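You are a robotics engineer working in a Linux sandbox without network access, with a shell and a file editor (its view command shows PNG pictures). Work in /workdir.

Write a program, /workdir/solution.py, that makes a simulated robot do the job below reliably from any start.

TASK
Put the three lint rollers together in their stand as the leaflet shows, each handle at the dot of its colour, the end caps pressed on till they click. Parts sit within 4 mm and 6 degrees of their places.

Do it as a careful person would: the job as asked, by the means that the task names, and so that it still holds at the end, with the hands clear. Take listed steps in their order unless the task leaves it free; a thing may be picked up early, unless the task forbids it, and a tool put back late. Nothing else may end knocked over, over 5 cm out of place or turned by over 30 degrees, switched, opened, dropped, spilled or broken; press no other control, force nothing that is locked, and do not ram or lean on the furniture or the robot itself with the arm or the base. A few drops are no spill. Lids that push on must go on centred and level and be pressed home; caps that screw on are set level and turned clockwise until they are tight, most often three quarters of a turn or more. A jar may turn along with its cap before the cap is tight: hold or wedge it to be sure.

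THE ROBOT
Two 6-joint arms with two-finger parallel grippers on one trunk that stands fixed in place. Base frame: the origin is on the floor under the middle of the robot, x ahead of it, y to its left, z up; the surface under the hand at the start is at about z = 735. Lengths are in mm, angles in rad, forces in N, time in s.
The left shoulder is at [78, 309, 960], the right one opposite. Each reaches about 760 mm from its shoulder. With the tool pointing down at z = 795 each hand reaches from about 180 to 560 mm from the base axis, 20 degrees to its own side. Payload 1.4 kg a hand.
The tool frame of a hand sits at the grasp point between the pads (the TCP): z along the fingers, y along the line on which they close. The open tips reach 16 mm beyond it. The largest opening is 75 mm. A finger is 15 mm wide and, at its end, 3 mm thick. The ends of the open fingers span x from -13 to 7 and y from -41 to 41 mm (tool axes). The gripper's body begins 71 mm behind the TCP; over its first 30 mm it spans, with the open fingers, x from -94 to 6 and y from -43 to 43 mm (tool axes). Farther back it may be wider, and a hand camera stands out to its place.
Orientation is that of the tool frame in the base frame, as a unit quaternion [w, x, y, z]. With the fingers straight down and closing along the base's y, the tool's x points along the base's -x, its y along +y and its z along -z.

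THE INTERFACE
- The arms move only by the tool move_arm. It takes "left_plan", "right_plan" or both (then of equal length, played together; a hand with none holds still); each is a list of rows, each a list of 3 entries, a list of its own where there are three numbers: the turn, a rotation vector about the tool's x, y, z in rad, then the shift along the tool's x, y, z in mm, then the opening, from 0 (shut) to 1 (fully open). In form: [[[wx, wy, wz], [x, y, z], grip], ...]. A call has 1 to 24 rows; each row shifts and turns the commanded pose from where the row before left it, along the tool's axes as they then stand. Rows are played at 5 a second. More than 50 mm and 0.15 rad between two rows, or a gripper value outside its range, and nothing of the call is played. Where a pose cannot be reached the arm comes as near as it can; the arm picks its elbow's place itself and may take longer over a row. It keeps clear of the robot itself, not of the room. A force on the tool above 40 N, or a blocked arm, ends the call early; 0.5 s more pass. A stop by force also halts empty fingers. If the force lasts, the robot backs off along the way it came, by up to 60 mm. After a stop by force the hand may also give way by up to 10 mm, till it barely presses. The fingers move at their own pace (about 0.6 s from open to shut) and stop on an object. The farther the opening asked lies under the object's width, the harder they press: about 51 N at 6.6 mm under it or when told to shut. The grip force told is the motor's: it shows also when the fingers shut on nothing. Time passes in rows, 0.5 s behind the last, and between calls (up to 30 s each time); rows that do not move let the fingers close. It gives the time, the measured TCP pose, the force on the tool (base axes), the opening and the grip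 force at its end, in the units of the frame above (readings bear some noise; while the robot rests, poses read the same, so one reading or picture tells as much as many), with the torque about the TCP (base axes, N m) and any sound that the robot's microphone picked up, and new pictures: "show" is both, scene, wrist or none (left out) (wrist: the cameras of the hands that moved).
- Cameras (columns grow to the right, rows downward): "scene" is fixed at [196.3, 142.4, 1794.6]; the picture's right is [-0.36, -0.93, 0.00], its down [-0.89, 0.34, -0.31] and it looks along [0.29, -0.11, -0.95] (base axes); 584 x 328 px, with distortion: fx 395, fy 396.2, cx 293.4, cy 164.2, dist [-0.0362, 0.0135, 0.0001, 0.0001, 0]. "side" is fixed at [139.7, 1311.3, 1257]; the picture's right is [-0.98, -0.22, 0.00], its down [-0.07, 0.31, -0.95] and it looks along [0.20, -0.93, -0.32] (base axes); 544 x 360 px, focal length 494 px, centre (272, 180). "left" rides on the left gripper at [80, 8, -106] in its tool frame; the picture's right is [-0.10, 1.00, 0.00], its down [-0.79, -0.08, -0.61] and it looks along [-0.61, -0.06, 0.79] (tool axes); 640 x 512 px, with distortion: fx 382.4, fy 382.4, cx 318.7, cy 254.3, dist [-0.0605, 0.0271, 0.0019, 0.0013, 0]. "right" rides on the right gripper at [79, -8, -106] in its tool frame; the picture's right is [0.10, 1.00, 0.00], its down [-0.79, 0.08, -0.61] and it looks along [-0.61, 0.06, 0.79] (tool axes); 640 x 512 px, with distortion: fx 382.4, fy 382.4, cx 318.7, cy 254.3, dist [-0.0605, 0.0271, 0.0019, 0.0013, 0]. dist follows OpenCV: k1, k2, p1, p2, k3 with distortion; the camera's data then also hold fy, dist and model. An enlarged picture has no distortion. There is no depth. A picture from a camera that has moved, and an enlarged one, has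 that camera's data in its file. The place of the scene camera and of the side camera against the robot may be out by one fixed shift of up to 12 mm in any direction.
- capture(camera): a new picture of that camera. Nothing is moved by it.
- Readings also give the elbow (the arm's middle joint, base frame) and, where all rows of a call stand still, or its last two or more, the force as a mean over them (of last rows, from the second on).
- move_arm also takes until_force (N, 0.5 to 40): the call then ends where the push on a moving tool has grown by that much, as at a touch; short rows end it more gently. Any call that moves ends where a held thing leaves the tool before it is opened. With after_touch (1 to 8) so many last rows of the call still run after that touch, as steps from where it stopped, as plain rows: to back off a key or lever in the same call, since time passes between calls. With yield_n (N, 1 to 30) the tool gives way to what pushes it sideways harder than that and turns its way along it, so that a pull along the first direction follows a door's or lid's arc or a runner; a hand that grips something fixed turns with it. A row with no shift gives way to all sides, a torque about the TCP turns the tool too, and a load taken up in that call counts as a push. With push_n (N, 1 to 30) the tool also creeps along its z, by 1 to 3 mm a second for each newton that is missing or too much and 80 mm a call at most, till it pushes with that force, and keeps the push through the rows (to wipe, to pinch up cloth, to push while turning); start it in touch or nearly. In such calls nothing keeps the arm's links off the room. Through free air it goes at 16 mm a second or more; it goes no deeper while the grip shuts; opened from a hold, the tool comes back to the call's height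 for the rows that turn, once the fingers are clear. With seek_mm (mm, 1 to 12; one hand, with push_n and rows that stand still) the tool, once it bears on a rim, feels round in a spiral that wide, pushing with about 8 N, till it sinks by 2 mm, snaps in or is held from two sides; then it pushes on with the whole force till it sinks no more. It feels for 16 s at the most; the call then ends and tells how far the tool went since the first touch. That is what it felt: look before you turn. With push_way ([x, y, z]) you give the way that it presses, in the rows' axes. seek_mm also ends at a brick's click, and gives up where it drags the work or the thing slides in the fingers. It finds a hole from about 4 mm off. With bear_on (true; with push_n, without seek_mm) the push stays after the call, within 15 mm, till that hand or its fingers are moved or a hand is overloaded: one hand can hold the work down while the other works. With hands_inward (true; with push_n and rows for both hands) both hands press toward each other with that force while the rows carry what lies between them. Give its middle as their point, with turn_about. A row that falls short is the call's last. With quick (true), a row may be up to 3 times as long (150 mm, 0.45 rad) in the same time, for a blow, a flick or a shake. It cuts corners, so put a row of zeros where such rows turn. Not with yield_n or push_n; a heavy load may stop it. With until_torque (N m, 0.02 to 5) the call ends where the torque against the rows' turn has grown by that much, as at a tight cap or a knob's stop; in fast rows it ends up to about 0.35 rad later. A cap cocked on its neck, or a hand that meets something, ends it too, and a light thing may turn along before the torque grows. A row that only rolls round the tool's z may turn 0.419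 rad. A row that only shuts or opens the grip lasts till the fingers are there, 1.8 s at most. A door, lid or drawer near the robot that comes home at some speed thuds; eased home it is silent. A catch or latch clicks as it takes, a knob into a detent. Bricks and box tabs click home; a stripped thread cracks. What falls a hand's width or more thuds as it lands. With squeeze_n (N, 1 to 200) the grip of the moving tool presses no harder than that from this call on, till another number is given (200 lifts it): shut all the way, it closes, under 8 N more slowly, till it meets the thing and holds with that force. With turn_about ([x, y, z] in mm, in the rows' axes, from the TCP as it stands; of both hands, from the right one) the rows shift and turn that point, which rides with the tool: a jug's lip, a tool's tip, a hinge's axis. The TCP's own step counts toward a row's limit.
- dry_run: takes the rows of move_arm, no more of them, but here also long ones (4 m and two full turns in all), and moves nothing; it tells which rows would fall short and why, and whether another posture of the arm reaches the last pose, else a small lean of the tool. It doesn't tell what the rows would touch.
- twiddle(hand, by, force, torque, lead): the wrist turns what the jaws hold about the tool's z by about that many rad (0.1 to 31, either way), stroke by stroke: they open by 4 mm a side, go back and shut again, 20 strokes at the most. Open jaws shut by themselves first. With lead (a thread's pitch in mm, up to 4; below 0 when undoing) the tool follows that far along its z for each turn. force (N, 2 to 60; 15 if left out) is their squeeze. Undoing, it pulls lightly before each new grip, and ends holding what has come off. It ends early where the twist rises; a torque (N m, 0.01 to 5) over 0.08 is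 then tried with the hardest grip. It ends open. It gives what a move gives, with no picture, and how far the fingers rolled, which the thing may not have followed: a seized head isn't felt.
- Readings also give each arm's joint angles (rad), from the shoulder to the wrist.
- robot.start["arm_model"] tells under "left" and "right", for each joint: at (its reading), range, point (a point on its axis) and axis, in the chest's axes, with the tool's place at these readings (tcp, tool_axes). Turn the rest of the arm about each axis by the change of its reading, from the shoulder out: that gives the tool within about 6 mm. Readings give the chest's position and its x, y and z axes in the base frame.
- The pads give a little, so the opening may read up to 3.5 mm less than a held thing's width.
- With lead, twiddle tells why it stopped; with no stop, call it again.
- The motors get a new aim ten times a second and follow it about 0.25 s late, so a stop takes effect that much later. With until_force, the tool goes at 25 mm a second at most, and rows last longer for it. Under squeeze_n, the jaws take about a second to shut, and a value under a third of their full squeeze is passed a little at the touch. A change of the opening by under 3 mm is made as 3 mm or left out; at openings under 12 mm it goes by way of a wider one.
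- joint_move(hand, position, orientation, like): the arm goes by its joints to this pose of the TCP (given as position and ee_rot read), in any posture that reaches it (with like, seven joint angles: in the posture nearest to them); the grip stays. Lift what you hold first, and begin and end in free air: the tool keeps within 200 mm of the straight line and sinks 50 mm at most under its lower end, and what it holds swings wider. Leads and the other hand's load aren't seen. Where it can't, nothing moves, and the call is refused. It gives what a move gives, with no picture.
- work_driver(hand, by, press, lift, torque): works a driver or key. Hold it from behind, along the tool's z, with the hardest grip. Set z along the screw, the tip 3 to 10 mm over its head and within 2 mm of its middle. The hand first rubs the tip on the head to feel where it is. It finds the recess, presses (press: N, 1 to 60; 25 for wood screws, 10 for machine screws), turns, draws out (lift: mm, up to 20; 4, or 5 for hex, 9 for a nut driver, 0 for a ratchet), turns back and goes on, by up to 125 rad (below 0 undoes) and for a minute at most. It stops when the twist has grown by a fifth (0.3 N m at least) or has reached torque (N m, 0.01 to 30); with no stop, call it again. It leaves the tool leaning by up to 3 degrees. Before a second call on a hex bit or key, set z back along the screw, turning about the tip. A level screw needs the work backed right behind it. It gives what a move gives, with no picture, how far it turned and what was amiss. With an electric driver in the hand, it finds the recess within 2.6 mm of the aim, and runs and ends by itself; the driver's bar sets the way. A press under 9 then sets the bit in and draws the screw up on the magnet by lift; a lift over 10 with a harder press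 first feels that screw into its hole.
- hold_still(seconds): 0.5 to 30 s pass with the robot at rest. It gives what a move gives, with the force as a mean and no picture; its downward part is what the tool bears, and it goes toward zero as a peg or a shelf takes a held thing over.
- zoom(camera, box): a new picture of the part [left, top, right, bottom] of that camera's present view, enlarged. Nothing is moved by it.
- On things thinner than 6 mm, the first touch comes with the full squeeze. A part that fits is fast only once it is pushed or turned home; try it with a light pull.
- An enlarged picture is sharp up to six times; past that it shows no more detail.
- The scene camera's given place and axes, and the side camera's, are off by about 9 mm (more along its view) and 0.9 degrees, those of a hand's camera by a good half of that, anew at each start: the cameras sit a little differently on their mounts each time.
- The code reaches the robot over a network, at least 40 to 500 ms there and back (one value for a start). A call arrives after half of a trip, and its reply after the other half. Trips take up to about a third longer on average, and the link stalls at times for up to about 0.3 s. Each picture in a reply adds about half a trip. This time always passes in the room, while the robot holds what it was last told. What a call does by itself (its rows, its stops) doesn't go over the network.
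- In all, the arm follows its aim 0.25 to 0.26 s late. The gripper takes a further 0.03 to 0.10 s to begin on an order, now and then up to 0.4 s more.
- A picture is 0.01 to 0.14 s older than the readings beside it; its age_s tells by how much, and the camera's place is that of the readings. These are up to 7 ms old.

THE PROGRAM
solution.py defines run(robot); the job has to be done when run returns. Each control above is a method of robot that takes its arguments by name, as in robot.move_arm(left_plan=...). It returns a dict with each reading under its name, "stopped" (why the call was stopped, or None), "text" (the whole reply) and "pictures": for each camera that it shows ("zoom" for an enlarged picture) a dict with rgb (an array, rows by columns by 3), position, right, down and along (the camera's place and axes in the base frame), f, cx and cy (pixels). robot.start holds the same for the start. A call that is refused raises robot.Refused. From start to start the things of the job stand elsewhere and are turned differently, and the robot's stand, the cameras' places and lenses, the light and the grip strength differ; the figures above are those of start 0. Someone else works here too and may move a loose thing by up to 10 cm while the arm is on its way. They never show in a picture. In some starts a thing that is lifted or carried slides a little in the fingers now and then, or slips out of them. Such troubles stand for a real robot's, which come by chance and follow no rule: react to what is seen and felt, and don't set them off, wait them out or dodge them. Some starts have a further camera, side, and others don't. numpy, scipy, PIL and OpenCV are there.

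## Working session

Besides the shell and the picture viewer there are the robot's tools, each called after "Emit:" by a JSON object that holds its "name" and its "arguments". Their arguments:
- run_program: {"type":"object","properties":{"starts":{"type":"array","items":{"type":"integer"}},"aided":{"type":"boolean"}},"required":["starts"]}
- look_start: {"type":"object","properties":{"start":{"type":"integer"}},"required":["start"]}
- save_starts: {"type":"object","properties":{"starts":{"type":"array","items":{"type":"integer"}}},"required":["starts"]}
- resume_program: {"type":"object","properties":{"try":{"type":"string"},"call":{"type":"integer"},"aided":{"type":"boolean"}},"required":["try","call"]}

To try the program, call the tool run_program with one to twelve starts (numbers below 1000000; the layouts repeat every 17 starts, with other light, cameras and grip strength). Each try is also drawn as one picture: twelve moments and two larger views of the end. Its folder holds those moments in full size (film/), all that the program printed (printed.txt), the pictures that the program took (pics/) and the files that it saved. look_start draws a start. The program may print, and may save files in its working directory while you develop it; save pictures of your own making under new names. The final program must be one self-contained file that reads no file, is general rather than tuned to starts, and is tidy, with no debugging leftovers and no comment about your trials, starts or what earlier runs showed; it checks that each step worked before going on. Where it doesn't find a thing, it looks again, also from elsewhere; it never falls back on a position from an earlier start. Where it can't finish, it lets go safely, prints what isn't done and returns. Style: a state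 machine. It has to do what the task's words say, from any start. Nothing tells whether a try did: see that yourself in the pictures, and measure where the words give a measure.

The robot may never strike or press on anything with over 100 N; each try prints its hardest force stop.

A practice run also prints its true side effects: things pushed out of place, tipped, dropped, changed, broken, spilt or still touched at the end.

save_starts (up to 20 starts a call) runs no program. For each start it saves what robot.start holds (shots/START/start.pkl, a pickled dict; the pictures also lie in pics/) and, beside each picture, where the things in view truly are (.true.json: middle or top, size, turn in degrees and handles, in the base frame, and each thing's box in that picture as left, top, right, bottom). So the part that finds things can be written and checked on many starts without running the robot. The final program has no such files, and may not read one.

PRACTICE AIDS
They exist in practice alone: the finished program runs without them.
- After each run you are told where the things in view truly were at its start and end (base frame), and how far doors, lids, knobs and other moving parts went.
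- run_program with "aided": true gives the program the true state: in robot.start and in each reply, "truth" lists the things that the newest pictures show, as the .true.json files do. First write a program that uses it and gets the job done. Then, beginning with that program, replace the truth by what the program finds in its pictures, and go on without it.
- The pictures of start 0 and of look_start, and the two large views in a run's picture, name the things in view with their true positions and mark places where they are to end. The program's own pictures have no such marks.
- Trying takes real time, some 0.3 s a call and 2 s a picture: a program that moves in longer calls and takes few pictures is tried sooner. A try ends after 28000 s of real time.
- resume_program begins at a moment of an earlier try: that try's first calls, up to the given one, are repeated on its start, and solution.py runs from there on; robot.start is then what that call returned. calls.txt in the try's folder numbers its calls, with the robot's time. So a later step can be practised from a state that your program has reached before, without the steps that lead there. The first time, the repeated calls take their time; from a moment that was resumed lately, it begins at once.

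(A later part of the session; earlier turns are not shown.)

```bash
cd /workdir; cat src/f_job.py
```

```text
# ---------------------------------------------------------------- the job

# height: where the part is pinched; pad: the point of the tool that does it; mouth and seat: the heights
# at which the part's underside meets its support and comes to rest, over the stand's foot or the handle's.
Kind = collections.namedtuple("Kind", "height pad width opening squeeze mouth seat")
KINDS = {"handle": Kind(150, (0, 0, 11), 8, 30, 1, STAND_TOP, 6),
         "spool": Kind(56, (-3, 0, 2), 23, 50, 25, HANDLE_LENGTH, COLLAR_TOP),
         "refill": Kind(50, (-3, 0, 2), 38, 62, 12, COLLAR_TOP + SPOOL_HEIGHT, COLLAR_TOP + FLANGE_TOP),
         "cap": Kind(8.5, (0, 0, 11), 36, 56, 30, HANDLE_LENGTH, COLLAR_TOP + SPOOL_HEIGHT)}


class Job:
    """The state machine. Each state is a method that returns the next one."""

    def __init__(self, robot):
        self.rig = Rig(robot)
        self.stand, self.leaflet = self.rig.parts[:2]
        self.rollers = [[], [], []]
        self.spots = []
        self.arm, self.part, self.socket, self.relay = self.rig.arms[0], None, None, None
        self.grasp = self.turn = None
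        self.troubles = 0

    def run(self):
        state = self.survey
        while state:
            try:
                state = state()
            except Trouble as trouble:
                print("Trouble:", trouble)
                state = self.recover

    # ---- planning

    def loose(self, kind):
        return [part for part in self.rig.parts if part.kind == kind and not any(part in roller for roller in self.rollers)]

    def socket_of(self, handle):
        """The socket whose dot has the handle's colour."""
        def tint(colours):
            return colours / colours.sum(-1, keepdims=True)
        handles = [part for part in self.rig.parts if part.kind == "handle"]
        tints, dots = np.array([tint(part.colours.mean(0)) for part in handles]), tint(self.stand.colours)
        order = min(itertools.permutations(range(3)), key=lambda order: np.abs(tints - dots[list(order)]).sum())
        return order[handles.index(handle)]

    def place(self, kind, socket, height):
        """The upright pose of a part at this height over its support's foot."""
        T = self.stand.pose @ shift(SOCKET_XS[socket], SOCKET_Y, height)
        return T if kind == "handle" else pose(T[:3, :3], apply(self.rollers[socket][0].pose, (0, 0, height)))

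    def merit(self, arm, poses, opening, cloud):
        """How well these tool poses suit the arm: above zero they are within reach and clear of the known things."""
        margin = min(arm.margin(arm.solve(T, 1)) for T in poses)
        if margin < 0.06:
            return -np.inf
        hand = hand_shape(opening)
        gap, unknown = (min(hand.gap(apply(inv(T), points)) for T in poses) for points in (cloud, self.rig.clutter))
        return -np.inf if gap < 4 else min(margin, 0.25) * 60 + min(gap, 20) + 0.7 * np.clip(unknown, -20, 15)

    def tool_at(self, kind, T, yaw, pitch):
        """The tool's pose that pinches a part which has the pose T."""
        return pose(tool_axes(yaw, pitch * DEG), apply(T, (0, 0, KINDS[kind].height))) @ inv(shift(*KINDS[kind].pad))

    def best_yaw(self, arm, kind, places, pitch, cloud):
        """The merit and the tool's pose that best suit a round part at the first of these poses, and at the others."""
        options = []
        for turn in (0, -15, 15, -30, 30, -50, 50):
            yaw = heading((places[0] - arm.mount)[:3, 3]) + turn * DEG
            poses = [self.tool_at(kind, T, yaw, pitch) for T in places]
            merit = self.merit(arm, poses + [poses[0] @ shift(z=-80)], KINDS[kind].opening, cloud)
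            options.append((merit - 0.08 * abs(turn) - 0.15 * abs(pitch - 25), poses[0]))
        return max(options, key=lambda option: option[0])

    def plan_move(self, arm, part, start, places):
        """The merit and the grasp for taking a round part from the pose start to these poses."""
        cloud, options = self.rig.obstacles(part), []
        for pitch in (15, 25, 35, 45, 55):
            merit, grasp = self.best_yaw(arm, part.kind, [start, shift(z=40) @ start], pitch, cloud)
            if merit > -np.inf:
                merit += self.best_yaw(arm, part.kind, places, pitch, cloud)[0]
            options.append((merit, grasp))
        return max(options, key=lambda option: option[0])

    def plan_round(self, part):
        """Chooses the arm and the grasp, and a spot on the table where one arm cannot do it all."""
        kind = KINDS[part.kind]
        places = [self.place(part.kind, self.socket, height) for height in (kind.seat, kind.mouth + 30)]
        options = [self.plan_move(arm, part, part.pose, places) + (arm,) for arm in self.rig.arms]
        merit, grasp, arm = max(options, key=lambda option: option[0] + 8 * (option[2] is self.arm))
        if merit > 20:
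            return arm, grasp, None
        left, right = self.rig.arms
        cloud = np.vstack([self.rig.obstacles(part), self.rig.clutter])
        ends = np.array(self.spots)[RNG.integers(len(self.spots), size=(300, 2))]
        spots = ends[:, 0] + RNG.random((300, 1)) * (ends[:, 1] - ends[:, 0])
        room = np.array([np.linalg.norm(cloud[:, :2] - spot, axis=1).min() for spot in spots])
        far = np.max([np.linalg.norm(spots - arm.mount[:2, 3], axis=1) for arm in (left, right)], 0)
        for spot in spots[np.argsort(0.15 * far - np.minimum(room, 75))[:6]]:
            T = shift(*spot, TABLE)
            for giver, taker in ((right, left), (left, right)):
                first, relay_grasp = self.plan_move(giver, part, part.pose, [T, shift(z=40) @ T])
                if first > max(merit, 0) + 5 and self.plan_move(taker, part, T, places)[0] > max(merit, 0) + 5:
                    return giver, relay_grasp, T
        if merit == -np.inf:
            raise Trouble(f"no way to take a {part.kind}")
        return arm, grasp, None

    def plan_handle(self, arm, part):
        cloud, yaw = self.rig.obstacles(part), heading(part.pose[:3, 2])
        options = []
        for pitch in range(-10, 45, 5):
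            T = self.tool_at("handle", part.pose, yaw, pitch)
            options.append((self.merit(arm, [T, T @ shift(z=-50)], 30, cloud) - 0.4 * pitch, T))
        merit, grasp = max(options, key=lambda option: option[0])
        if merit == -np.inf:
            raise Trouble("no way to take a handle")
        return grasp

    # ---- states

    def survey(self):
        """Finds the lost things from above, with the arms out of the way."""
        rig = self.rig
        for arm in rig.arms:
            rig.park(arm)
        view = rig.overview(box(np.arange(*AREA[0], 20), np.arange(*AREA[1], 20), (TABLE, TABLE + 80)))
        for part in rig.parts:
            if not part.lost and part.parent is rig.world and part is not self.leaflet:
                part.lost = rig.see(view, rig.scene, part) is False
        for part in rig.parts:
            if part.lost:
                rig.find(rig.capture("scene") if part is self.leaflet else view, rig.scene, part)
                if not part.lost and part is not self.leaflet:
                    self.spots.append(part.middle[:2])
        rig.note_clutter(view)
        return self.choose

    def choose(self):
        """Picks the next part, in the leaflet's order."""
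        step = min(len(roller) for roller in self.rollers)
        if step == len(STEPS):
            return self.finish
        parts = [part for part in self.loose(STEPS[step]) if not part.lost]
        if self.stand.lost or not parts:
            raise Trouble(f"a {STEPS[step]} or the stand was not found")
        self.part = min(parts, key=lambda part: 500 * part.failures + np.linalg.norm(part.middle - self.stand.middle))
        if self.part.kind == "handle":
            self.socket, self.arm, self.relay = self.socket_of(self.part), self.rig.arms[0], None
            self.grasp = self.plan_handle(self.arm, self.part)
        else:
            self.socket = [len(roller) for roller in self.rollers].index(step)
            self.arm, self.grasp, self.relay = self.plan_round(self.part)
        for arm in self.rig.arms:
            if arm is not self.arm:
                self.rig.park(arm)
        return self.fetch if self.arm.calibrated else self.calibrate

    def calibrate(self):
        """Learns the errors of the arm and its camera from the fingers and the stand."""
        rig, arm, seen = self.rig, self.arm, 0
        for distance, turn in ((420, 0), (340, 15), (340, -15), (480, 10), (380, -25)):
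            arm.grip = 1.0
            rig.vantage(arm, self.stand.middle, distance, turn)
            if rig.look(arm, [self.stand], fingers=True)[self.stand]:
                rig.look(arm, rig.parts[2:])
                seen += 1
            if seen == 2:
                arm.calibrated = True
                return self.choose
        self.stand.lost = True
        raise Trouble("the hand's camera does not find the stand")

    def confirm(self, seen):
        if seen is False:
            self.part.lost = True
            raise Trouble(f"a {self.part.kind} is not where it was")
        return seen

    def fetch(self):
        """Closes in on the part, looking at each stage, and pinches it."""
        rig, arm, part, kind = self.rig, self.arm, self.part, KINDS[self.part.kind]
        relative = inv(part.pose) @ self.grasp
        arm.grip = kind.opening / OPEN
        if part.kind == "handle":
            rig.vantage(arm, part.middle, 280)
            self.confirm(rig.look(arm, [part] + [other for other in self.loose("handle") if other is not part])[part])
        rig.travel(arm, arm.reach(part.pose @ relative @ shift(z=-50 if part.kind == "handle" else -80)))
        self.confirm(rig.look(arm, [part], fingers=True)[part])
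        rig.slide(arm, part.pose @ relative @ shift(z=-25), step=15)
        self.confirm(rig.look(arm, [part])[part])
        low = part.kind in ("handle", "cap")
        for _ in range(2):
            goal = part.pose @ relative
            rig.settle(arm, goal, -10 * goal[:3, 2], kind.pad, (2.5, 2.5, 1.5 if low else 4))
            self.confirm(rig.look(arm, [part])[part])
            if np.linalg.norm((part.pose @ relative - goal)[:3, 3]) < 2:
                break
        rig.set_opening(arm, 0, rows=6, squeeze_n=kind.squeeze)
        if not -4 < arm.opening - kind.width < 2:
            raise Trouble(f"the fingers did not close on the {part.kind}")
        rig.filter.attach(part, arm)
        arm.held = part
        part.T = shift(y=-apply(part.T, (0, 0, kind.height))[1]) @ part.T
        rig.filter.loosen(part.at, part.about(arm.pose, 0.5, (1.5, 1, 2)))
        return self.raise_handle if part.kind == "handle" else self.lift

    def raise_handle(self):
        """Levers the handle up on its butt, so that its rod turns between the fingers."""
        rig, arm, part = self.rig, self.arm, self.part
        start, butt = arm.pose, apply(part.pose, (0, 0, 5)) - 4 * UP
        pinch, across = apply(start, KINDS["handle"].pad), np.cross(part.pose[:3, 2], UP)
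        pitch = np.arcsin(start[:3, 2] @ part.pose[:3, 2]) / DEG

        def levered(angle, tilt, press):
            place = butt + rot(across * angle * DEG) @ (pinch - butt) * (1 - press / 145) - 5 * angle * DEG * part.pose[:3, 2]
            return pose(rot(across * tilt * DEG) @ start[:3, :3], place) @ inv(shift(*KINDS["handle"].pad))

        steep, end = LEVER.pop(0), 82
        last = 40 + end - 90 - pitch
        first = [arm.reach(levered(angle, angle, 0)) for angle in np.linspace(10, steep, 6)]
        second = [arm.reach(levered(steep + k * (end - steep), steep + k * (last - steep), 3 + 2 * k)) for k in np.linspace(0, 1, 6)]
        rig.follow(arm, first, step=14)
        watch(rig, butt + 70 * UP)
        rig.follow(arm, second[:3], step=9)
        watch(rig, butt + 70 * UP)
        rig.follow(arm, second[3:], step=9)
        watch(rig, butt + 70 * UP)
        rig.set_opening(arm, 0, rows=4, squeeze_n=200)
        watch(rig, butt + 70 * UP)
        pad, lying = shift(*KINDS["handle"].pad), part.T
        view, fits = rig.capture(arm.name), []
        for turned in np.arange(0, 100, 10):
            part.T = pad @ pose(rot([0, -turned * DEG, 0])) @ inv(pad) @ lying
            fits.append(Fit(view, rig.visible(view, arm.camera, part), inv(arm.camera.pose) @ part.pose, part.slack()))
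        fit = max(fits, key=lambda fit: fit.good * fit.count * fit.share)
        if not fit.good:
            raise Trouble("the handle is not seen in the fingers")
        part.T = arm.camera.T @ fit.T
        rig.filter.forget(part.at, part.about(arm.pose @ pad, (4, 0.5, 4), (3, 5, 3)))
        rig.take_in(arm.camera, part, fit)
        return self.lift

    def lift(self):
        rig, arm = self.rig, self.arm
        rig.slide(arm, shift(z=35) @ arm.pose, step=15)
        if rig.look(arm, [self.part])[self.part] is False:
            raise Trouble(f"the {self.part.kind} is not in the fingers")
        return self.insert if self.relay is None else self.set_down

    def best_turn(self, places):
        """How to turn the held part about its axis at these upright poses."""
        arm, part = self.arm, self.part
        cloud, options = self.rig.obstacles(), []
        ahead = heading((places[0] @ inv(part.T))[:3, 0] * -1) - heading((places[0] - arm.mount)[:3, 3])
        for turn in np.arange(0, 360, 180 if part.kind == "handle" else 10) * DEG:
            aside = abs((ahead + turn + np.pi) % (2 * np.pi) - np.pi)
            if aside < 100 * DEG:
                poses = [T @ pose(rot(turn * UP)) @ inv(part.T) for T in places]
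                merit = self.merit(arm, poses + [poses[0] @ shift(z=-60)], KINDS[part.kind].width + 16, cloud)
                options.append((merit - 0.08 * aside / DEG, turn))
        merit, turn = max(options)
        if merit == -np.inf:
            raise Trouble(f"the {part.kind} cannot be brought to its place as it is held")
        return pose(rot(turn * UP))

    def set_down(self):
        """Stands the part on the table for the other arm."""
        rig, arm, part = self.rig, self.arm, self.part
        turn = self.best_turn([self.relay, shift(z=40) @ self.relay])
        rig.travel(arm, arm.reach(shift(z=30) @ self.relay @ turn @ inv(part.T)))
        if rig.look(arm, [part])[part] is False:
            raise Trouble(f"the {part.kind} is not in the fingers")
        rig.slide(arm, shift(z=-3) @ self.relay @ turn @ inv(part.T), step=5, until_force=5)
        self.let_go(rig.world, pose(turn_onto(part.pose[:3, 2], UP) @ part.pose[:3, :3], [*part.pose[:2, 3], TABLE]))
        rig.filter.forget(part.at, part.on_table(2, 1))
        self.confirm(rig.look(arm, [part])[part])
        return self.choose

    def let_go(self, parent, T):
        rig, arm, part = self.rig, self.arm, self.part
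        rig.set_opening(arm, KINDS[part.kind].width + 16)
        part.T, part.parent, arm.held = T, parent, None
        rig.slide(arm, arm.pose @ shift(z=-60), step=15)

    def insert(self):
        """Lines the part up over its support and feeds it on."""
        rig, arm, part, kind = self.rig, self.arm, self.part, KINDS[self.part.kind]
        around = [self.stand] + self.rollers[self.socket] + [part]
        self.turn = self.best_turn([self.place(part.kind, self.socket, height) for height in (kind.seat, kind.mouth + 30)])

        def tool(height):
            return self.place(part.kind, self.socket, height) @ self.turn @ inv(part.T)

        def look():
            seen = rig.look(arm, around)
            if seen[part] is False:
                raise Trouble(f"the {part.kind} is not in the fingers")

        rig.travel(arm, arm.reach(tool(kind.mouth + 30)))
        look()
        for attempt in range(6):
            rig.slide(arm, tool(kind.mouth + 14))
            look()
            rig.settle(arm, tool(kind.mouth + 4), 10 * UP, part.T[:3, 3], (0.8, 0.8, 3), tries=5)
            look()
            watch(rig, part.pose[:3, 3], 6)
            depth = min(12, kind.mouth - kind.seat)
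            rig.slide(arm, tool(kind.mouth - depth), step=3, until_force=7)
            watch(rig, part.pose[:3, 3], 6)
            if self.height() < kind.mouth - 4 or part.kind == "cap":
                return self.seat
            if self.rollers[self.socket]:
                rig.filter.loosen(around[1].at, around[1].slack() / 4)
        raise Trouble(f"the {part.kind} does not go on")

    def height(self):
        """How high the held part's underside is over its support's foot."""
        return (self.part.pose - self.place(self.part.kind, self.socket, 0))[2, 3]

    def seat(self):
        """Lowers the part home, lets go and backs off."""
        rig, arm, part, kind = self.rig, self.arm, self.part, KINDS[self.part.kind]
        roller = self.rollers[self.socket]
        home = self.place(part.kind, self.socket, kind.seat)
        home[:2, 3] = self.place("handle", self.socket, 0)[:2, 3]
        if part.kind == "cap":
            for _ in range(3):
                rig.slide(arm, shift(z=-25) @ arm.pose, step=3, until_force=15 + 8 * _)
                watch(rig, part.pose[:3, 3], 6)
        else:
            rig.slide(arm, shift(z=-6) @ home @ self.turn @ inv(part.T), step=5, until_force=8)
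        watch(rig, part.pose[:3, 3] + 40 * UP, 6)
        parent = roller[0] if roller else self.stand
        offset = (0, 0, kind.seat) if roller else (SOCKET_XS[self.socket], SOCKET_Y, kind.seat)
        self.let_go(parent, shift(*offset) @ (np.eye(4) if roller else self.turn))
        rig.filter.forget(part.at, part.slack())
        roller.append(part)
        rig.filter.loosen(roller[0].at, roller[0].slack() / 2)
        return self.check

    def check(self):
        rig, arm = self.rig, self.arm
        rig.vantage(arm, self.stand.middle + 70 * UP, 300)
        rig.look(arm, [self.stand] + sum(self.rollers, []))
        return self.choose

    def recover(self):
        return None

    def finish(self):
        for arm in self.rig.arms:
            self.rig.park(arm)
        return None


def run(robot):
    Job(robot).run()
```

```bash
cd /workdir; cat dev/log.py dev/lib.py dev/tools.py dev/fake.py dev/build.py dev/mont.py dev/lst.py tmp/t.py
```

```text
# ---- development only
import pickle,time,os,sys,traceback
np.set_printoptions(precision=2,suppress=True,linewidth=220)
LOG=open('dev.txt','w');SHOTS=[];CUR={}
def say(*a):
    print(*[f'{x:.2f}' if isinstance(x,(float,np.floating)) else x for x in a],file=LOG,flush=True)
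def tw(d): return np.r_[d[:3],d[3:]/DEG]
class Spy:
    def __init__(s,robot): s.r=robot;s.start=robot.start;s.Refused=robot.Refused;s.n=0;s.t=0;s.truth=robot.start.get('truth');s.last=robot.start
    def __getattr__(s,name):
        def call(**k):
            out=getattr(s.r,name)(**k);s.n+=1
            if 'truth' in out: s.truth=out['truth']
            if 'time' in out and 'left_position' in out: s.t=out['time'];s.last=out
            extra=[l for l in out['text'].split('\n') if not l.startswith(('left_','right_','time','chest','left j','right j','truth'))] if name not in('capture','zoom') else []
            if out.get('stopped') or extra: say(f'   #{s.n} {name}',out.get('stopped'),'|',' '.join(extra)[:300])
            if out.get('pictures'): CUR['pic']=list(out['pictures'].values())[0]
            return out
        return call
_capture=Rig.capture
def capture(self,name,*a,**k):
    v=_capture(self,name,*a,**k);arm=self.arms[name=='right'];v.n=self.robot.n;v.marks=[];v.pic=CUR['pic'];v.arm=name;v.opening=arm.opening;v.mount=arm.camera.T.copy();flush();SHOTS.append(v);return v
Rig.capture=capture
def flush():
    while SHOTS:
        v=SHOTS.pop();im=v.rgb.copy()
        for name,T,X,good in v.marks:
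            for p in v.pixels(apply(T,X)): cv2.circle(im,(int(p[0]*8),int(p[1]*8)),7,(0,255,0) if good else (255,0,255),-1,cv2.LINE_AA,3)
        cv2.imwrite(f'v{v.n:04d}.jpg',im[...,::-1],[1,85])
        pickle.dump(dict(pic={**v.pic,'rgb':cv2.imencode('.png',v.rgb)[1]},marks=v.marks,arm=v.arm,opening=v.opening,mount=v.mount),open(f'v{v.n:04d}.pkl','wb'))
_Fit=Fit.__init__
def fit_init(self,*a,**k):
    _Fit(self,*a,**k);CUR.setdefault('fits',[]).append(self)
Fit.__init__=fit_init
def name_of(r,p): return p.kind+str([q for q in r.parts if q.kind==p.kind].index(p))
def report(view,name,good):
    fits=CUR.get('fits',[])
    if not fits: return
    f=max(fits,key=lambda f:f.share)
    if hasattr(view,'marks'): view.marks.append((name,f.T,f.edges(f.T)[0],good))
    say(f'     v{getattr(view,"n",0)} {name} {good}',' '.join(f'[{f.count} {f.share:.2f} u{f.support:.2f} s{f.surprise:.0f}]' for f in fits),np.round(tw(untwist(inv(f.guess)@f.T)),1))
_see=Rig.see
def see(self,view,camera,part,*a,**k):
    CUR['fits']=[];good=_see(self,view,camera,part,*a,**k)
    if good is not None: report(view,name_of(self,part),good)
    return good
Rig.see=see
_sf=Rig.see_fingers
def see_fingers(self,view,arm):
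    CUR['fits']=[];good=_sf(self,view,arm);report(view,'fingers',good);return good
Rig.see_fingers=see_fingers
def side(r,P,z=5,cam='side'):
    c=r.robot.start['pictures'].get(cam)
    if c is None: return
    d=np.array(P)-c['position'];H,W=c['rgb'].shape[:2]
    u=c['cx']+c['f']*(d@c['right'])/(d@c['along']);v=c['cy']+c['f']*(d@c['down'])/(d@c['along'])
    u=np.clip(u,W/z/2,W-W/z/2-.01);v=np.clip(v,H/z/2,H-H/z/2-.01)
    p=r.robot.zoom(camera=cam,box=[float(b) for b in(u-W/z/2,v-H/z/2,u+W/z/2,v+H/z/2)])['pictures']['zoom']
    cv2.imwrite(f's{r.robot.n:04d}.jpg',p['rgb'][...,::-1])

def watch(r,P,z=4):
    state(r,JOB.arm,'  watch');side(r,P,z)
def state(r,a,tag):
    extra=''
    if a.held:
        h=a.held;extra=f'| in hand {np.round(apply(h.T,(0,0,KINDS[h.kind].height)),1)} a{np.degrees(np.arctan2(-h.T[0,2],-h.T[2,2])):.0f} tilt {np.degrees(np.arccos(min(1,h.pose[2,2]))):.1f}'
        if JOB.socket is not None and np.linalg.norm(JOB.place(h.kind,JOB.socket,0)[:2,3]-h.pose[:2,3])<30:
            z=JOB.height();extra+=f' off {np.round((h.pose-JOB.place(h.kind,JOB.socket,min(z,KINDS[h.kind].mouth)))[:2,3],1)} h{z:.1f}'
    say(f'#{r.robot.n} t{r.robot.t}',tag,a.name[0],np.round(a.pose[:3,3]),'p%.0f'%np.degrees(np.arccos(-a.pose[2,2])),'o',a.opening,'g',r.robot.last[a.name+'_grip_force'],'F',a.force,extra)
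def traced(name):
    f=getattr(Job,name)
    def g(self):
        state(self.rig,self.arm,name.upper()+(' '+name_of(self.rig,self.part) if self.part else ''))
        try: return f(self)
        except Trouble as t: say('!!!! TROUBLE',t);raise
    g.__name__=name;setattr(Job,name,g)
for _n in 'survey choose calibrate fetch raise_handle lift set_down insert seat check recover finish search press turn_round give_up stand_up'.split():
    if hasattr(Job,_n): traced(_n)
_settle=Rig.settle
def settle(self,arm,T,back,point,*a,**k):
    n=self.robot.n;ok=_settle(self,arm,T,back,point,*a,**k);say('   settle',ok,(self.robot.n-n),np.round(apply(arm.pose,point)-apply(T,point),1));return ok
Rig.settle=settle
_find=Rig.find
def find(self,view,camera,part):
    CUR['fits']=[];_find(self,view,camera,part);say('   find',name_of(self,part),not part.lost,np.round(part.middle),np.sort([round(f.share,2) for f in CUR['fits']])[::-1][:5])
Rig.find=find
_clutter=Rig.note_clutter
def note_clutter(self,view):
    _clutter(self,view);n=self.robot.n;cv2.imwrite(f'over{n:04d}.png',view.rgb[...,::-1]);pickle.dump(dict(f=view.f[0],cx=view.centre[0],cy=view.centre[1],T=camera_pose(self.robot.start['pictures']['scene']),T2=self.scene.pose),open(f'over{n:04d}.pkl','wb'))
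    im=view.rgb.copy();C=inv(self.scene.pose)
    for p in view.pixels(apply(C,self.clutter)): cv2.circle(im,(int(p[0]),int(p[1])),3,(255,0,255),-1)
    for part in self.parts:
        if not part.lost:
            for p in view.pixels(apply(C@part.pose,part.shape.edges(inv(C@part.pose)[:3,3])[0])): cv2.circle(im,(int(p[0]),int(p[1])),2,(0,255,0),-1)
    cv2.imwrite(f'map{n:04d}.jpg',cv2.resize(im[...,::-1],None,fx=.6,fy=.6,interpolation=cv2.INTER_AREA))
Rig.note_clutter=note_clutter
LEVER=[55,45,62,55,55,55]
def run(robot):
    global JOB
    t0=time.time()
    try: JOB=Job(Spy(robot));JOB.run()
    except Exception: say(traceback.format_exc())
    flush();say('END real',time.time()-t0)
import glob
exec(''.join(open(f).read() for f in sorted(glob.glob('/workdir/src/*.py')))+open('/workdir/dev/tools.py').read())
import pickle,sys,json,glob,os,time
np.set_printoptions(precision=2,suppress=True,linewidth=200)
def sheet(ims,out='tmp/m.png',cols=3,scale=1.):
    ims=[cv2.resize(np.ascontiguousarray(i),None,fx=scale,fy=scale,interpolation=cv2.INTER_AREA) for i in ims]
    h=max(i.shape[0] for i in ims);w=max(i.shape[1] for i in ims);rows=(len(ims)+cols-1)//cols
    M=np.zeros((h*rows,w*cols,3),np.uint8)
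    for k,i in enumerate(ims): M[k//cols*h:k//cols*h+i.shape[0],k%cols*w:k%cols*w+i.shape[1]]=i
    cv2.imwrite(out,M[...,::-1])
def draw(v,T,X,im=None,col=(0,255,0),k=1,r=8):
    im=cv2.resize(v.rgb,None,fx=k,fy=k,interpolation=cv2.INTER_CUBIC) if im is None else im
    for p in (v.pixels(apply(T,X))+.5)*k-.5: cv2.circle(im,(int(p[0]*8),int(p[1]*8)),r,col,-1,cv2.LINE_AA,3)
    return im
def cam_pose(p):
    U,_,V=np.linalg.svd(np.array([p['right'],p['down'],p['along']]).T);return pose(U@V,p['position'])
KINDS={'roller stand':'stand','roller spool':'spool','sticky refill':'refill','roller end cap':'cap'}
def true_pose(t):
    k=KINDS.get(t['name'],'handle' if 'roller handle' in t['name'] else None)
    if k is None: return None,None
    R=rot(t['yaw']*DEG*UP)
    if k=='handle': R=R@rot([-np.pi/2,0,0]); return k,pose(R,t['centre'])@shift(z=-85)
    return k,pose(R,[*t['centre'][:2],735])
def load(run,n):
    d=pickle.load(open(f'/workdir/runs/{run}/v{n:04d}.pkl','rb'));p=dict(d['pic']);p['rgb']=cv2.imdecode(p['rgb'],1);v=View(p)
    for k in d: setattr(v,k,d[k])
    return v
# offline smoke test of the survey on a saved overview
exec(open('/workdir/dev/lib.py').read())
def offline(run,name,start):
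    d=pickle.load(open(f'runs/{run}/{name}.pkl','rb'));v=View(dict(rgb=cv2.imread(f'runs/{run}/{name}.png')[...,::-1].copy(),f=d['f'],cx=d['cx'],cy=d['cy']))
    class R: pass
    r=R();r.start=pickle.load(open(f'shots/{start}/start.pkl','rb'));job=Job(r);rig=job.rig;rig.scene.T=d['T']
    rig.park=lambda a:None;rig.overview=lambda p:v;rig.capture=lambda n:View(d['pics']['scene'])
    return job,rig,v
import sys,glob,os
os.chdir('/workdir')
s=''.join(open(f).read() for f in sorted(glob.glob('src/*.py')))
for f in sys.argv[1:]: s+='\n\n'+open(f).read()
compile(s,'solution.py','exec')
open('solution.py','w').write(s);print(len(s.splitlines()),'lines')
import sys
from PIL import Image, ImageDraw
def mont(files,out,cols=2,scale=1.0,label=True):
    ims=[Image.open(f).convert('RGB') for f in files]
    ims=[i.resize((int(i.width*scale),int(i.height*scale)),Image.LANCZOS) for i in ims]
    w=max(i.width for i in ims);h=max(i.height for i in ims)
    rows=(len(ims)+cols-1)//cols
    M=Image.new('RGB',(w*cols,h*rows))
    d=ImageDraw.Draw(M)
    for k,i in enumerate(ims):
        M.paste(i,((k%cols)*w,(k//cols)*h))
        if label: d.text(((k%cols)*w+3,(k//cols)*h+3),'/'.join(files[k].split('/')[-3:]).replace('/pics',''),fill=(255,255,0),stroke_width=1,stroke_fill=(0,0,0))
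    M.save(out)
if __name__=='__main__':
    mont(sys.argv[4:],sys.argv[1],int(sys.argv[2]),float(sys.argv[3]))
import json,pickle,glob,sys
for s in map(int,sys.argv[1:]):
    st=pickle.load(open(f'shots/{s}/start.pkl','rb'))
    seen={}
    for f in glob.glob(f'shots/{s}/pics/*.true.json'):
        for t in json.load(open(f))['things']:
            seen[(t['name'],tuple(t['centre']))]=t
    print('START',s,list(st['pictures']),st['left_position'],st['right_position'],st['chest position'],st['pictures']['scene']['position'])
    out={}
    for k,t in sorted(seen.items()):
        if 'roller' in t['name'] or 'refill' in t['name']:
            out.setdefault(t['name']+str([int(v) for v in t['size']])+f" z{int(t['foot_top_z'][0])}",[]).append(f"({int(t['centre'][0])},{int(t['centre'][1])})"+(f"y{int(t['yaw'])}t{t['tilt']}" if 'handle' in t['name'] or 'stand' in t['name'] or t['tilt'] else ''))
        else: out.setdefault('other',[]).append(f"{t['name']}({int(t['centre'][0])},{int(t['centre'][1])})")
    for k,v in out.items(): print('   ',k,' '.join(v))
exec(open('dev/fake.py').read())
job,rig,v=offline('006_start0','over',0);t0=time.time();job.survey();print(time.time()-t0,len(rig.clutter),len(rig.obstacles()))
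for p in rig.parts: print(p.kind,p.lost,p.middle)
print([job.socket_of(p) for p in rig.parts[2:5]])
t0=time.time();job.choose();print(job.grasp,time.time()-t0)
for k,h in enumerate(rig.parts[2:5]): h.parent=job.stand;h.T=shift(SOCKET_XS[k],8,6);job.rollers[k].append(h)
for p in rig.parts[5:]:
    job.socket=0;t0=time.time();a,g,rel=job.plan_round(p);print(p.kind,p.middle,a.name,np.degrees(np.arccos(-g[2,2])),np.degrees(heading(g[:3,2])),None if rel is None else rel[:2,3],time.time()-t0)
t0=time.time();print(len(rig.route(rig.arms[0],rig.arms[0].solve(pose(tool_axes(-.6,.4),(400,-50,830))))),time.time()-t0)
```

View /workdir/start0/pics/000_scene.png

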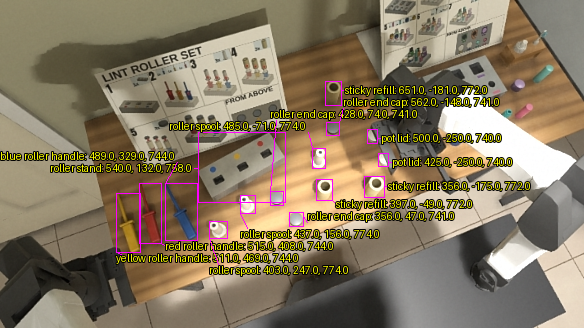

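```bash
cd /workdir; sed -i 's/KINDS/NAMES/g' dev/tools.py; time python3 tmp/t.py
```

```text
15.74994945526123 1557 9387
stand False [549.71 155.46 758.02]
leaflet False [695.34 193.78 867.53]
handle False [517.74 492.46 743.98]
handle False [497.07 352.86 743.96]
handle False [522.76 431.61 743.99]
spool False [446.8  178.41 774.48]
spool False [496.65 -48.31 774.49]
spool False [411.23 269.06 774.49]
refill False [ 368.61 -153.08  772.51]
refill False [407.78 -26.77 772.51]
refill False [ 662.44 -155.94  772.51]
cap False [438.04  96.69 741.5 ]
cap False [ 573.59 -123.68  741.5 ]
cap False [366.21  68.69 741.5 ]
[1, 2, 0]
[[ -0.95  -0.18   0.25 558.26]
 [ -0.17   0.98   0.05 363.74]
 [ -0.26   0.    -0.97 754.47]
 [  0.     0.     0.     1.  ]] 0.045683860778808594
spool [446.8  178.41 774.48] left 35.0 -32.43068177834575 None 0.6409785747528076
spool [496.65 -48.31 774.49] left 35.0 -88.57385618584436 None 0.7185742855072021
spool [411.23 269.06 774.49] left 35.0 10.002490145077115 None 0.5437676906585693
refill [ 368.61 -153.08  772.51] left 35.0 -70.74347794206611 None 0.7124695777893066
refill [407.78 -26.77 772.51] left 35.0 -58.21202130905155 None 0.7816922664642334
refill [ 662.44 -155.94  772.51] right 54.99999999999999 -16.543897301069034 None 0.18244409561157227
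cap [438.04  96.69 741.5 ] left 25.000000000000004 -58.27161595554435 None 0.8348085880279541
cap [ 573.59 -123.68  741.5 ] right 45.0 33.94830180465079 None 0.439638614654541
cap [366.21  68.69 741.5 ] left 35.0 -87.06682945405913 None 0.8429121971130371
1 0.1239628791809082
real	0m22.086s
user	0m36.435s
sys	0m0.453s
```

```bash
cd /workdir; python3 dev/build.py dev/log.py
```

```text
1430 lines
```

Emit:
{"name": "run_program", "arguments": {"starts": [0], "aided": true}}

```text
start 0: the program ran to its end; ended at 58 s after 49 calls; force stops 0; side effects: roller handle2 is still touched; picture: runs/010_start0/film.png
truly, at the start (base frame, mm): roller stand middle [540.0, 132.0, 758.0], turned 100.0 degrees; red roller handle middle [515.0, 408.0, 744.0], turned -90.0 degrees; roller spool middle [437.0, 156.0, 774.0], turned 160.0 degrees; sticky refill middle [397.0, -49.0, 772.0], turned -113.0 degrees; yellow roller handle middle [511.0, 469.0, 744.0], turned -86.0 degrees; roller spool middle [403.0, 247.0, 774.0], turned 26.0 degrees; sticky refill middle [356.0, -175.0, 772.0], turned -139.0 degrees; blue roller handle middle [489.0, 329.0, 744.0], turned -80.0 degrees; roller spool middle [485.0, -71.0, 774.0], turned 125.0 degrees; sticky refill middle [651.0, -181.0, 772.0], turned 52.0 degrees; roller end cap middle [428.0, 74.0, 741.0], turned -88.0 degrees; roller end cap middle [356.0, 47.0, 741.0], turned 1.0 degrees; roller end cap middle [562.0, -148.0, 741.0], turned 170.0 degrees; pot lid middle [425.0, -250.0, 740.0], turned -90.0 degrees; bottle cap middle [425.0, -320.0, 747.0], turned -90.0 degrees; pot lid middle [500.0, -250.0, 740.0], turned -90.0 degrees
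truly, at the end (base frame, mm): roller stand middle [540.0, 132.0, 758.0], turned 100.0 degrees; red roller handle middle [515.0, 408.0, 744.0], turned -90.0 degrees; roller spool middle [437.0, 156.0, 774.0], turned 160.0 degrees; sticky refill middle [397.0, -49.0, 772.0], turned -113.0 degrees; yellow roller handle middle [511.0, 469.0, 744.0], turned -86.0 degrees; roller spool middle [403.0, 247.0, 774.0], turned 26.0 degrees; sticky refill middle [356.0, -175.0, 772.0], turned -139.0 degrees; blue roller handle middle [350.0, 307.0, 891.0], turned -80.0 degrees; roller spool middle [485.0, -71.0, 774.0], turned 125.0 degrees; sticky refill middle [651.0, -181.0, 772.0], turned 52.0 degrees; roller end cap middle [428.0, 74.0, 741.0], turned -88.0 degrees; roller end cap middle [356.0, 47.0, 741.0], turned 1.0 degrees; roller end cap middle [562.0, -148.0, 741.0], turned 170.0 degrees; toothbrush handle middle [410.0, -610.0, 770.0], turned -90.0 degrees; lip balm middle [405.0, -680.0, 766.0], turned -90.0 degrees; night cream pot middle [405.0, -463.0, 750.0], turned -90.0 degrees
Trouble: the handle cannot be brought to its place as it is held
```

```bash
cd /workdir/runs/010_start0; cat dev.txt | cut -c1-220; ls
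```

```text
#0 t0 SURVEY l [ 276.  442. 1011.] p1 o 75.00 g 0.10 F [-0.6 -0.8  0.2] 
   find stand0 True [555. 147. 758.] [0.99 0.58 0.57 0.31 0.29]
   find leaflet0 True [691. 198. 867.] [0.85 0.82 0.81 0.8  0.66]
   find handle0 True [518. 500. 744.] [0.99 0.96 0.88 0.34 0.21]
   find handle1 True [496. 361. 744.] [0.96 0.88 0.2  0.18 0.  ]
   find handle2 True [523. 439. 744.] [0.88 0.19 0.18 0.   0.  ]
   find spool0 True [446. 180. 774.] [0.98 0.97 0.96 0.42 0.35]
   find spool1 True [494. -47. 774.] [0.97 0.96 0.44 0.36 0.32]
   find spool2 True [410. 270. 774.] [0.96 0.43 0.35 0.33 0.3 ]
   find refill0 True [ 368. -153.  773.] [0.91 0.9  0.83 0.44 0.36]
   find refill1 True [407. -26. 773.] [0.9  0.83 0.43 0.37 0.29]
   find refill2 True [ 662. -156.  773.] [0.84 0.43 0.37 0.29 0.28]
   find cap0 True [437.  97. 741.] [0.98 0.98 0.95 0.83 0.62]
   find cap1 True [ 573. -123.  741.] [0.98 0.95 0.83 0.62 0.4 ]
   find cap2 True [366.  69. 741.] [0.95 0.83 0.59 0.41 0.  ]
#20 t7.2 CHOOSE l [ 178.  561. 1006.] p15 o 75.00 g 0.00 F [1.  0.7 1.3] 
#20 t7.2 CALIBRATE handle1 l [ 178.  561. 1006.] p15 o 75.00 g 0.00 F [1.  0.7 1.3] 
     v22 fingers True [73 0.99 u0.92 s5] [ 10.8  -0.6 -10.7   0.9   0.   -0.1]
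     v22 stand0 True [249 0.97 u0.62 s3] [ -5.7  22.1 -13.2   2.1  -2.6  -1.4]
     v23 handle1 True [44 1.00 u1.00 s1] [-0.   0.4 -0.4  0.2  0.1  0. ]
     v23 handle2 True [43 1.00 u1.00 s1] [ 0.1  0.2  0.1 -0.1 -0.   0. ]
     v23 spool0 True [56 0.93 u0.82 s1] [-0.  -0.1 -0.2  0.  -0.1 -1.1]
     v23 spool1 True [115 0.88 u0.66 s0] [-0.2 -0.1  0.2 -0.1  0.  -1.4]
     v23 refill1 True [151 0.93 u0.82 s0] [-0.1  0.   0.2 -0.1  0.  -0.2]
     v23 refill2 True [116 0.96 u0.91 s6] [ 0.1 -0.  -1.2 -0.   0.2  1.8]
     v23 cap0 True [47 0.90 u0.73 s1] [ 0.1 -0.   0.  -0.  -0.   0.5]
     v23 cap1 True [67 0.96 u0.90 s2] [ 0.1  0.1 -0.3 -0.  -0.  -0.4]
     v25 fingers True [72 0.97 u0.93 s0] [-0.   0.  -0.   0.1 -0.1  0.1]
     v25 stand0 True [256 1.00 u1.00 s4] [-0.4 -2.3  2.1  0.1  0.  -0.1]
     v26 handle1 True [108 0.98 u0.93 s1] [-0.   0.1  0.   0.2  0.  -0. ]
     v26 handle2 True [30 1.00 u1.00 s1] [-0.   0.  -0.   0.2 -0.  -0. ]
     v26 spool0 True [66 1.00 u1.00 s1] [ 0.1 -0.   0.1 -0.   0.1 -0.5]
     v26 spool1 True [107 0.82 u0.47 s1] [-0.1 -0.1 -0.  -0.1  0.  -0.6]
     v26 refill2 True [156 0.96 u0.88 s2] [-0.1 -0.  -0.4  0.   0.  -4.6]
     v26 cap1 True [57 0.95 u0.85 s1] [ 0.1  0.   0.  -0.1 -0.  -4.4]
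#26 t28.1 CHOOSE handle1 l [433. 146. 957.] p20 o 75.00 g 0.00 F [-1.3  0.8 -2.6] 
#26 t28.1 FETCH handle1 l [433. 146. 957.] p20 o 75.00 g 0.00 F [-1.3  0.8 -2.6] 
     v28 handle1 True [159 0.99 u0.97 s0] [-0.6 -0.6 -2.2  0.2 -0.  -0. ]
     v28 handle0 True [150 0.86 u0.77 s2] [-0.   0.4 -0.3 -0.1  0.2  0. ]
     v28 handle2 True [164 0.93 u0.81 s0] [ 0.   0.1 -0.1 -0.1 -0.  -0. ]
     v30 fingers True [73 0.99 u0.95 s4] [-0.2  0.   0.1  0.1  0.1  0.1]
     v30 handle1 True [68 1.00 u1.00 s3] [ 2.3 -0.2 -1.3  0.   0.2  0.1]
     v32 handle1 True [80 0.98 u0.74 s0] [-0.2 -0.3  0.3  0.  -0.   0. ]
   settle True 4 [0.6 1.3 1.2]
     v37 handle1 True [73 0.94 u0.82 s2] [ 0.5  0.1  0.4 -0.1 -0.1 -0. ]
#38 t43.9 RAISE_HANDLE handle1 l [560. 364. 755.] p15 o 7.40 g 4.80 F [-0.2 -0.6  1.1] | in hand [ 3.4  0.  11. ] a106 tilt 90.2
#39 t48.2   watch l [482. 346. 863.] p69 o 7.40 g 5.50 F [ 1.5  0.9 -1.2] | in hand [ 3.4  0.  11. ] a106 tilt 36.3
#41 t50.7   watch l [457. 343. 876.] p55 o 7.40 g 4.90 F [-0.2  0.2 -2. ] | in hand [ 3.4  0.  11. ] a106 tilt 50.8
#43 t53.6   watch l [419. 335. 889.] p32 o 7.40 g 4.80 F [-1.5 -0.8 -0.8] | in hand [ 3.4  0.  11. ] a106 tilt 73.9
#45 t55.1   watch l [419. 336. 889.] p32 o 6.40 g 51.30 F [-0.6 -0.1  0.3] | in hand [ 3.4  0.  11. ] a106 tilt 73.9
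#47 t55.1 LIFT handle1 l [419. 336. 889.] p32 o 6.40 g 51.30 F [-0.6 -0.1  0.3] | in hand [ 4.1 -0.  12.6] a108 tilt 76.7
     v49 handle1 True [48 0.96 u0.00 s0] [49 1.00 u1.00 s1] [ 0.1  2.5 -3.   2.  -0.1 -0.1]
#49 t58.0 INSERT handle1 l [418. 335. 920.] p32 o 6.40 g 51.10 F [ 0.2 -0.5 -1.5] | in hand [ 8.  -0.2 14.2] a110 tilt 78.7
!!!! TROUBLE the handle cannot be brought to its place as it is held
#49 t58.0 RECOVER handle1 l [418. 335. 920.] p32 o 6.40 g 51.10 F [ 0.2 -0.5 -1.5] | in hand [ 8.  -0.2 14.2] a110 tilt 78.7
END real 50.93
calls.txt
dev.txt
film
film.png
map0020.jpg
over0020.pkl
over0020.png
pics
printed.txt
s0040.jpg
s0042.jpg
s0044.jpg
s0046.jpg
solution.py
v0020.jpg
v0020.pkl
v0022.jpg
v0022.pkl
v0023.jpg
v0023.pkl
v0025.jpg
v0025.pkl
v0026.jpg
v0026.pkl
v0028.jpg
v0028.pkl
v0030.jpg
v0030.pkl
v0032.jpg
v0032.pkl
v0037.jpg
v0037.pkl
v0047.jpg
v0047.pkl
v0049.jpg
v0049.pkl
```

```bash
cd /workdir/runs/010_start0; python3 ../../dev/mont.py ../../tmp/m.png 3 0.9 s0040.jpg s0042.jpg s0044.jpg v0037.jpg v0047.jpg v0049.jpg
```

```text
(no output)
```

View /workdir/tmp/m.png

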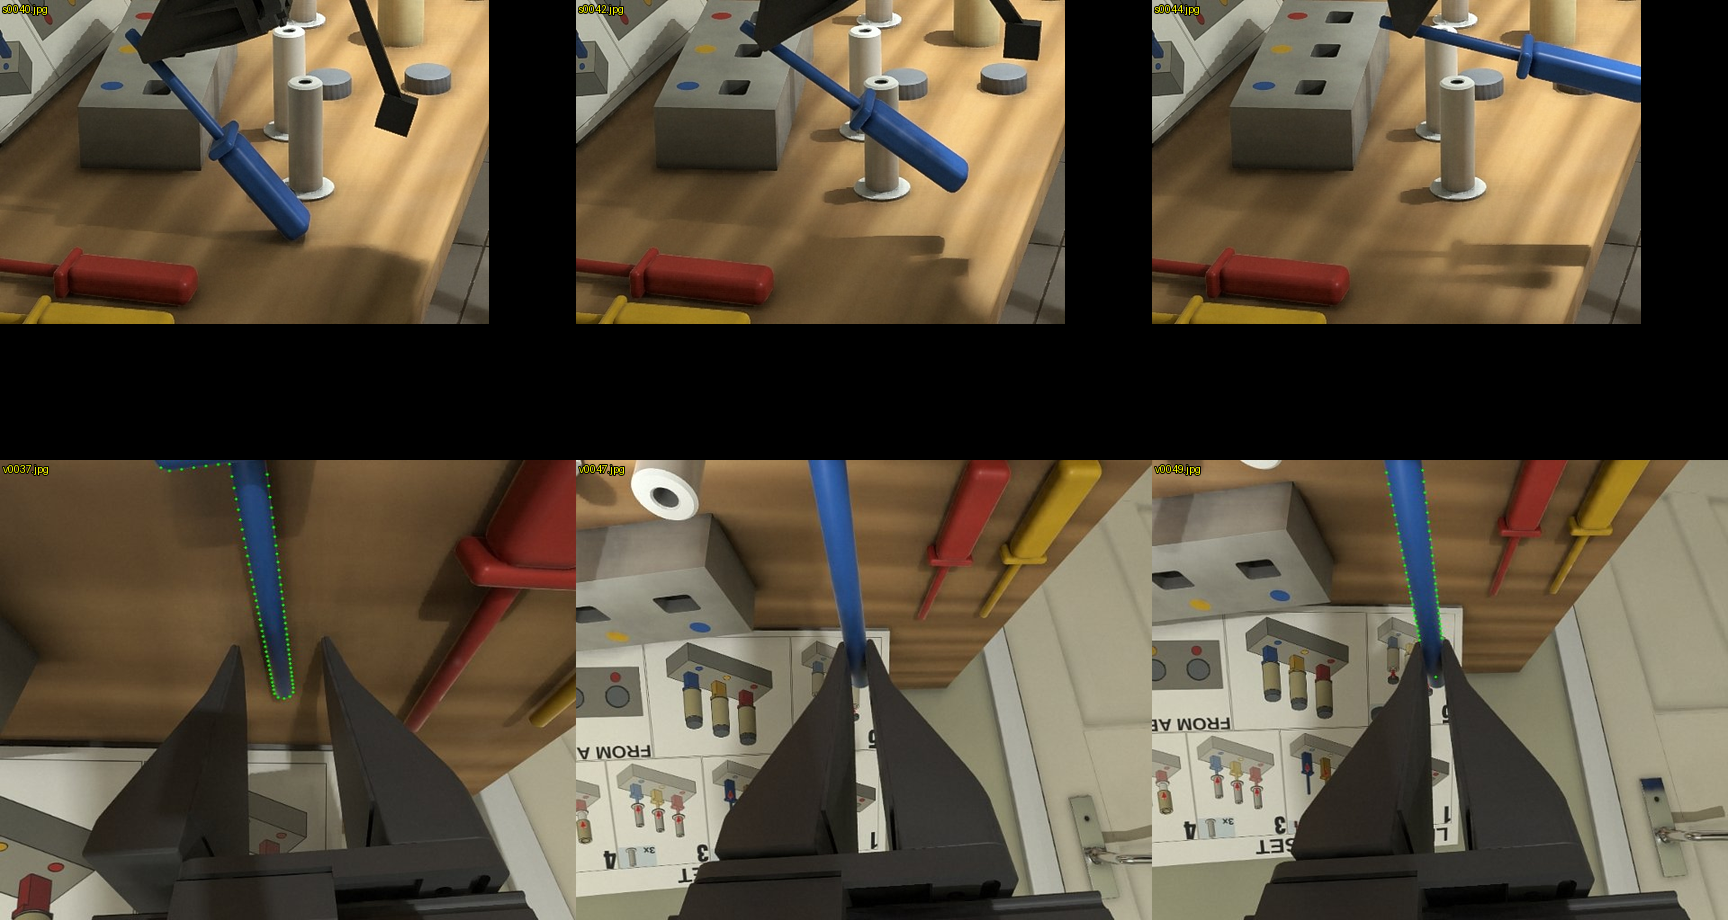

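```bash
cd /workdir; sed -n 34,40p runs/010_start0/calls.txt | cut -c1-200; cat > solution.py <<'EOF'
def run(robot):
    Z=[0,0,0]
    def g(mm,n,**k):
        r=robot.move_arm(left_plan=[[Z,Z,mm/75]]*n,**k);return r['left_opening'],r['left_grip_force']
    for wide in (30,14,14):
        out=[]
        for cmd in (8.6,8.2,8.0,7.8,7.6,7.4,7.2,7.0,6.6):
            a=g(wide,3);out.append((cmd,)+g(cmd,5))
        print(wide,a,out)
    for wide in (30,14,12.5):
        out=[]
        for i in range(5):
            g(wide,3);out.append(g(0,7,squeeze_n=1))
        print('sq',wide,out)
    out=[]
    for cmd in (7.8,7.6,7.4,7.2,7.0,6.0):
        g(14,3);out.append((cmd,)+g(cmd,7,squeeze_n=1))
    print('sq+pos',out)
    r=robot.move_arm(left_plan=[[Z,Z,0]]*3);print(r['text']);print([k for k in r])
EOF
```

```text
34 37.9 s move_arm
35 38.9 s move_arm
36 40.5 s move_arm
37 40.6 s capture
38 43.9 s move_arm
39 48.2 s move_arm
40 48.3 s zoom
```

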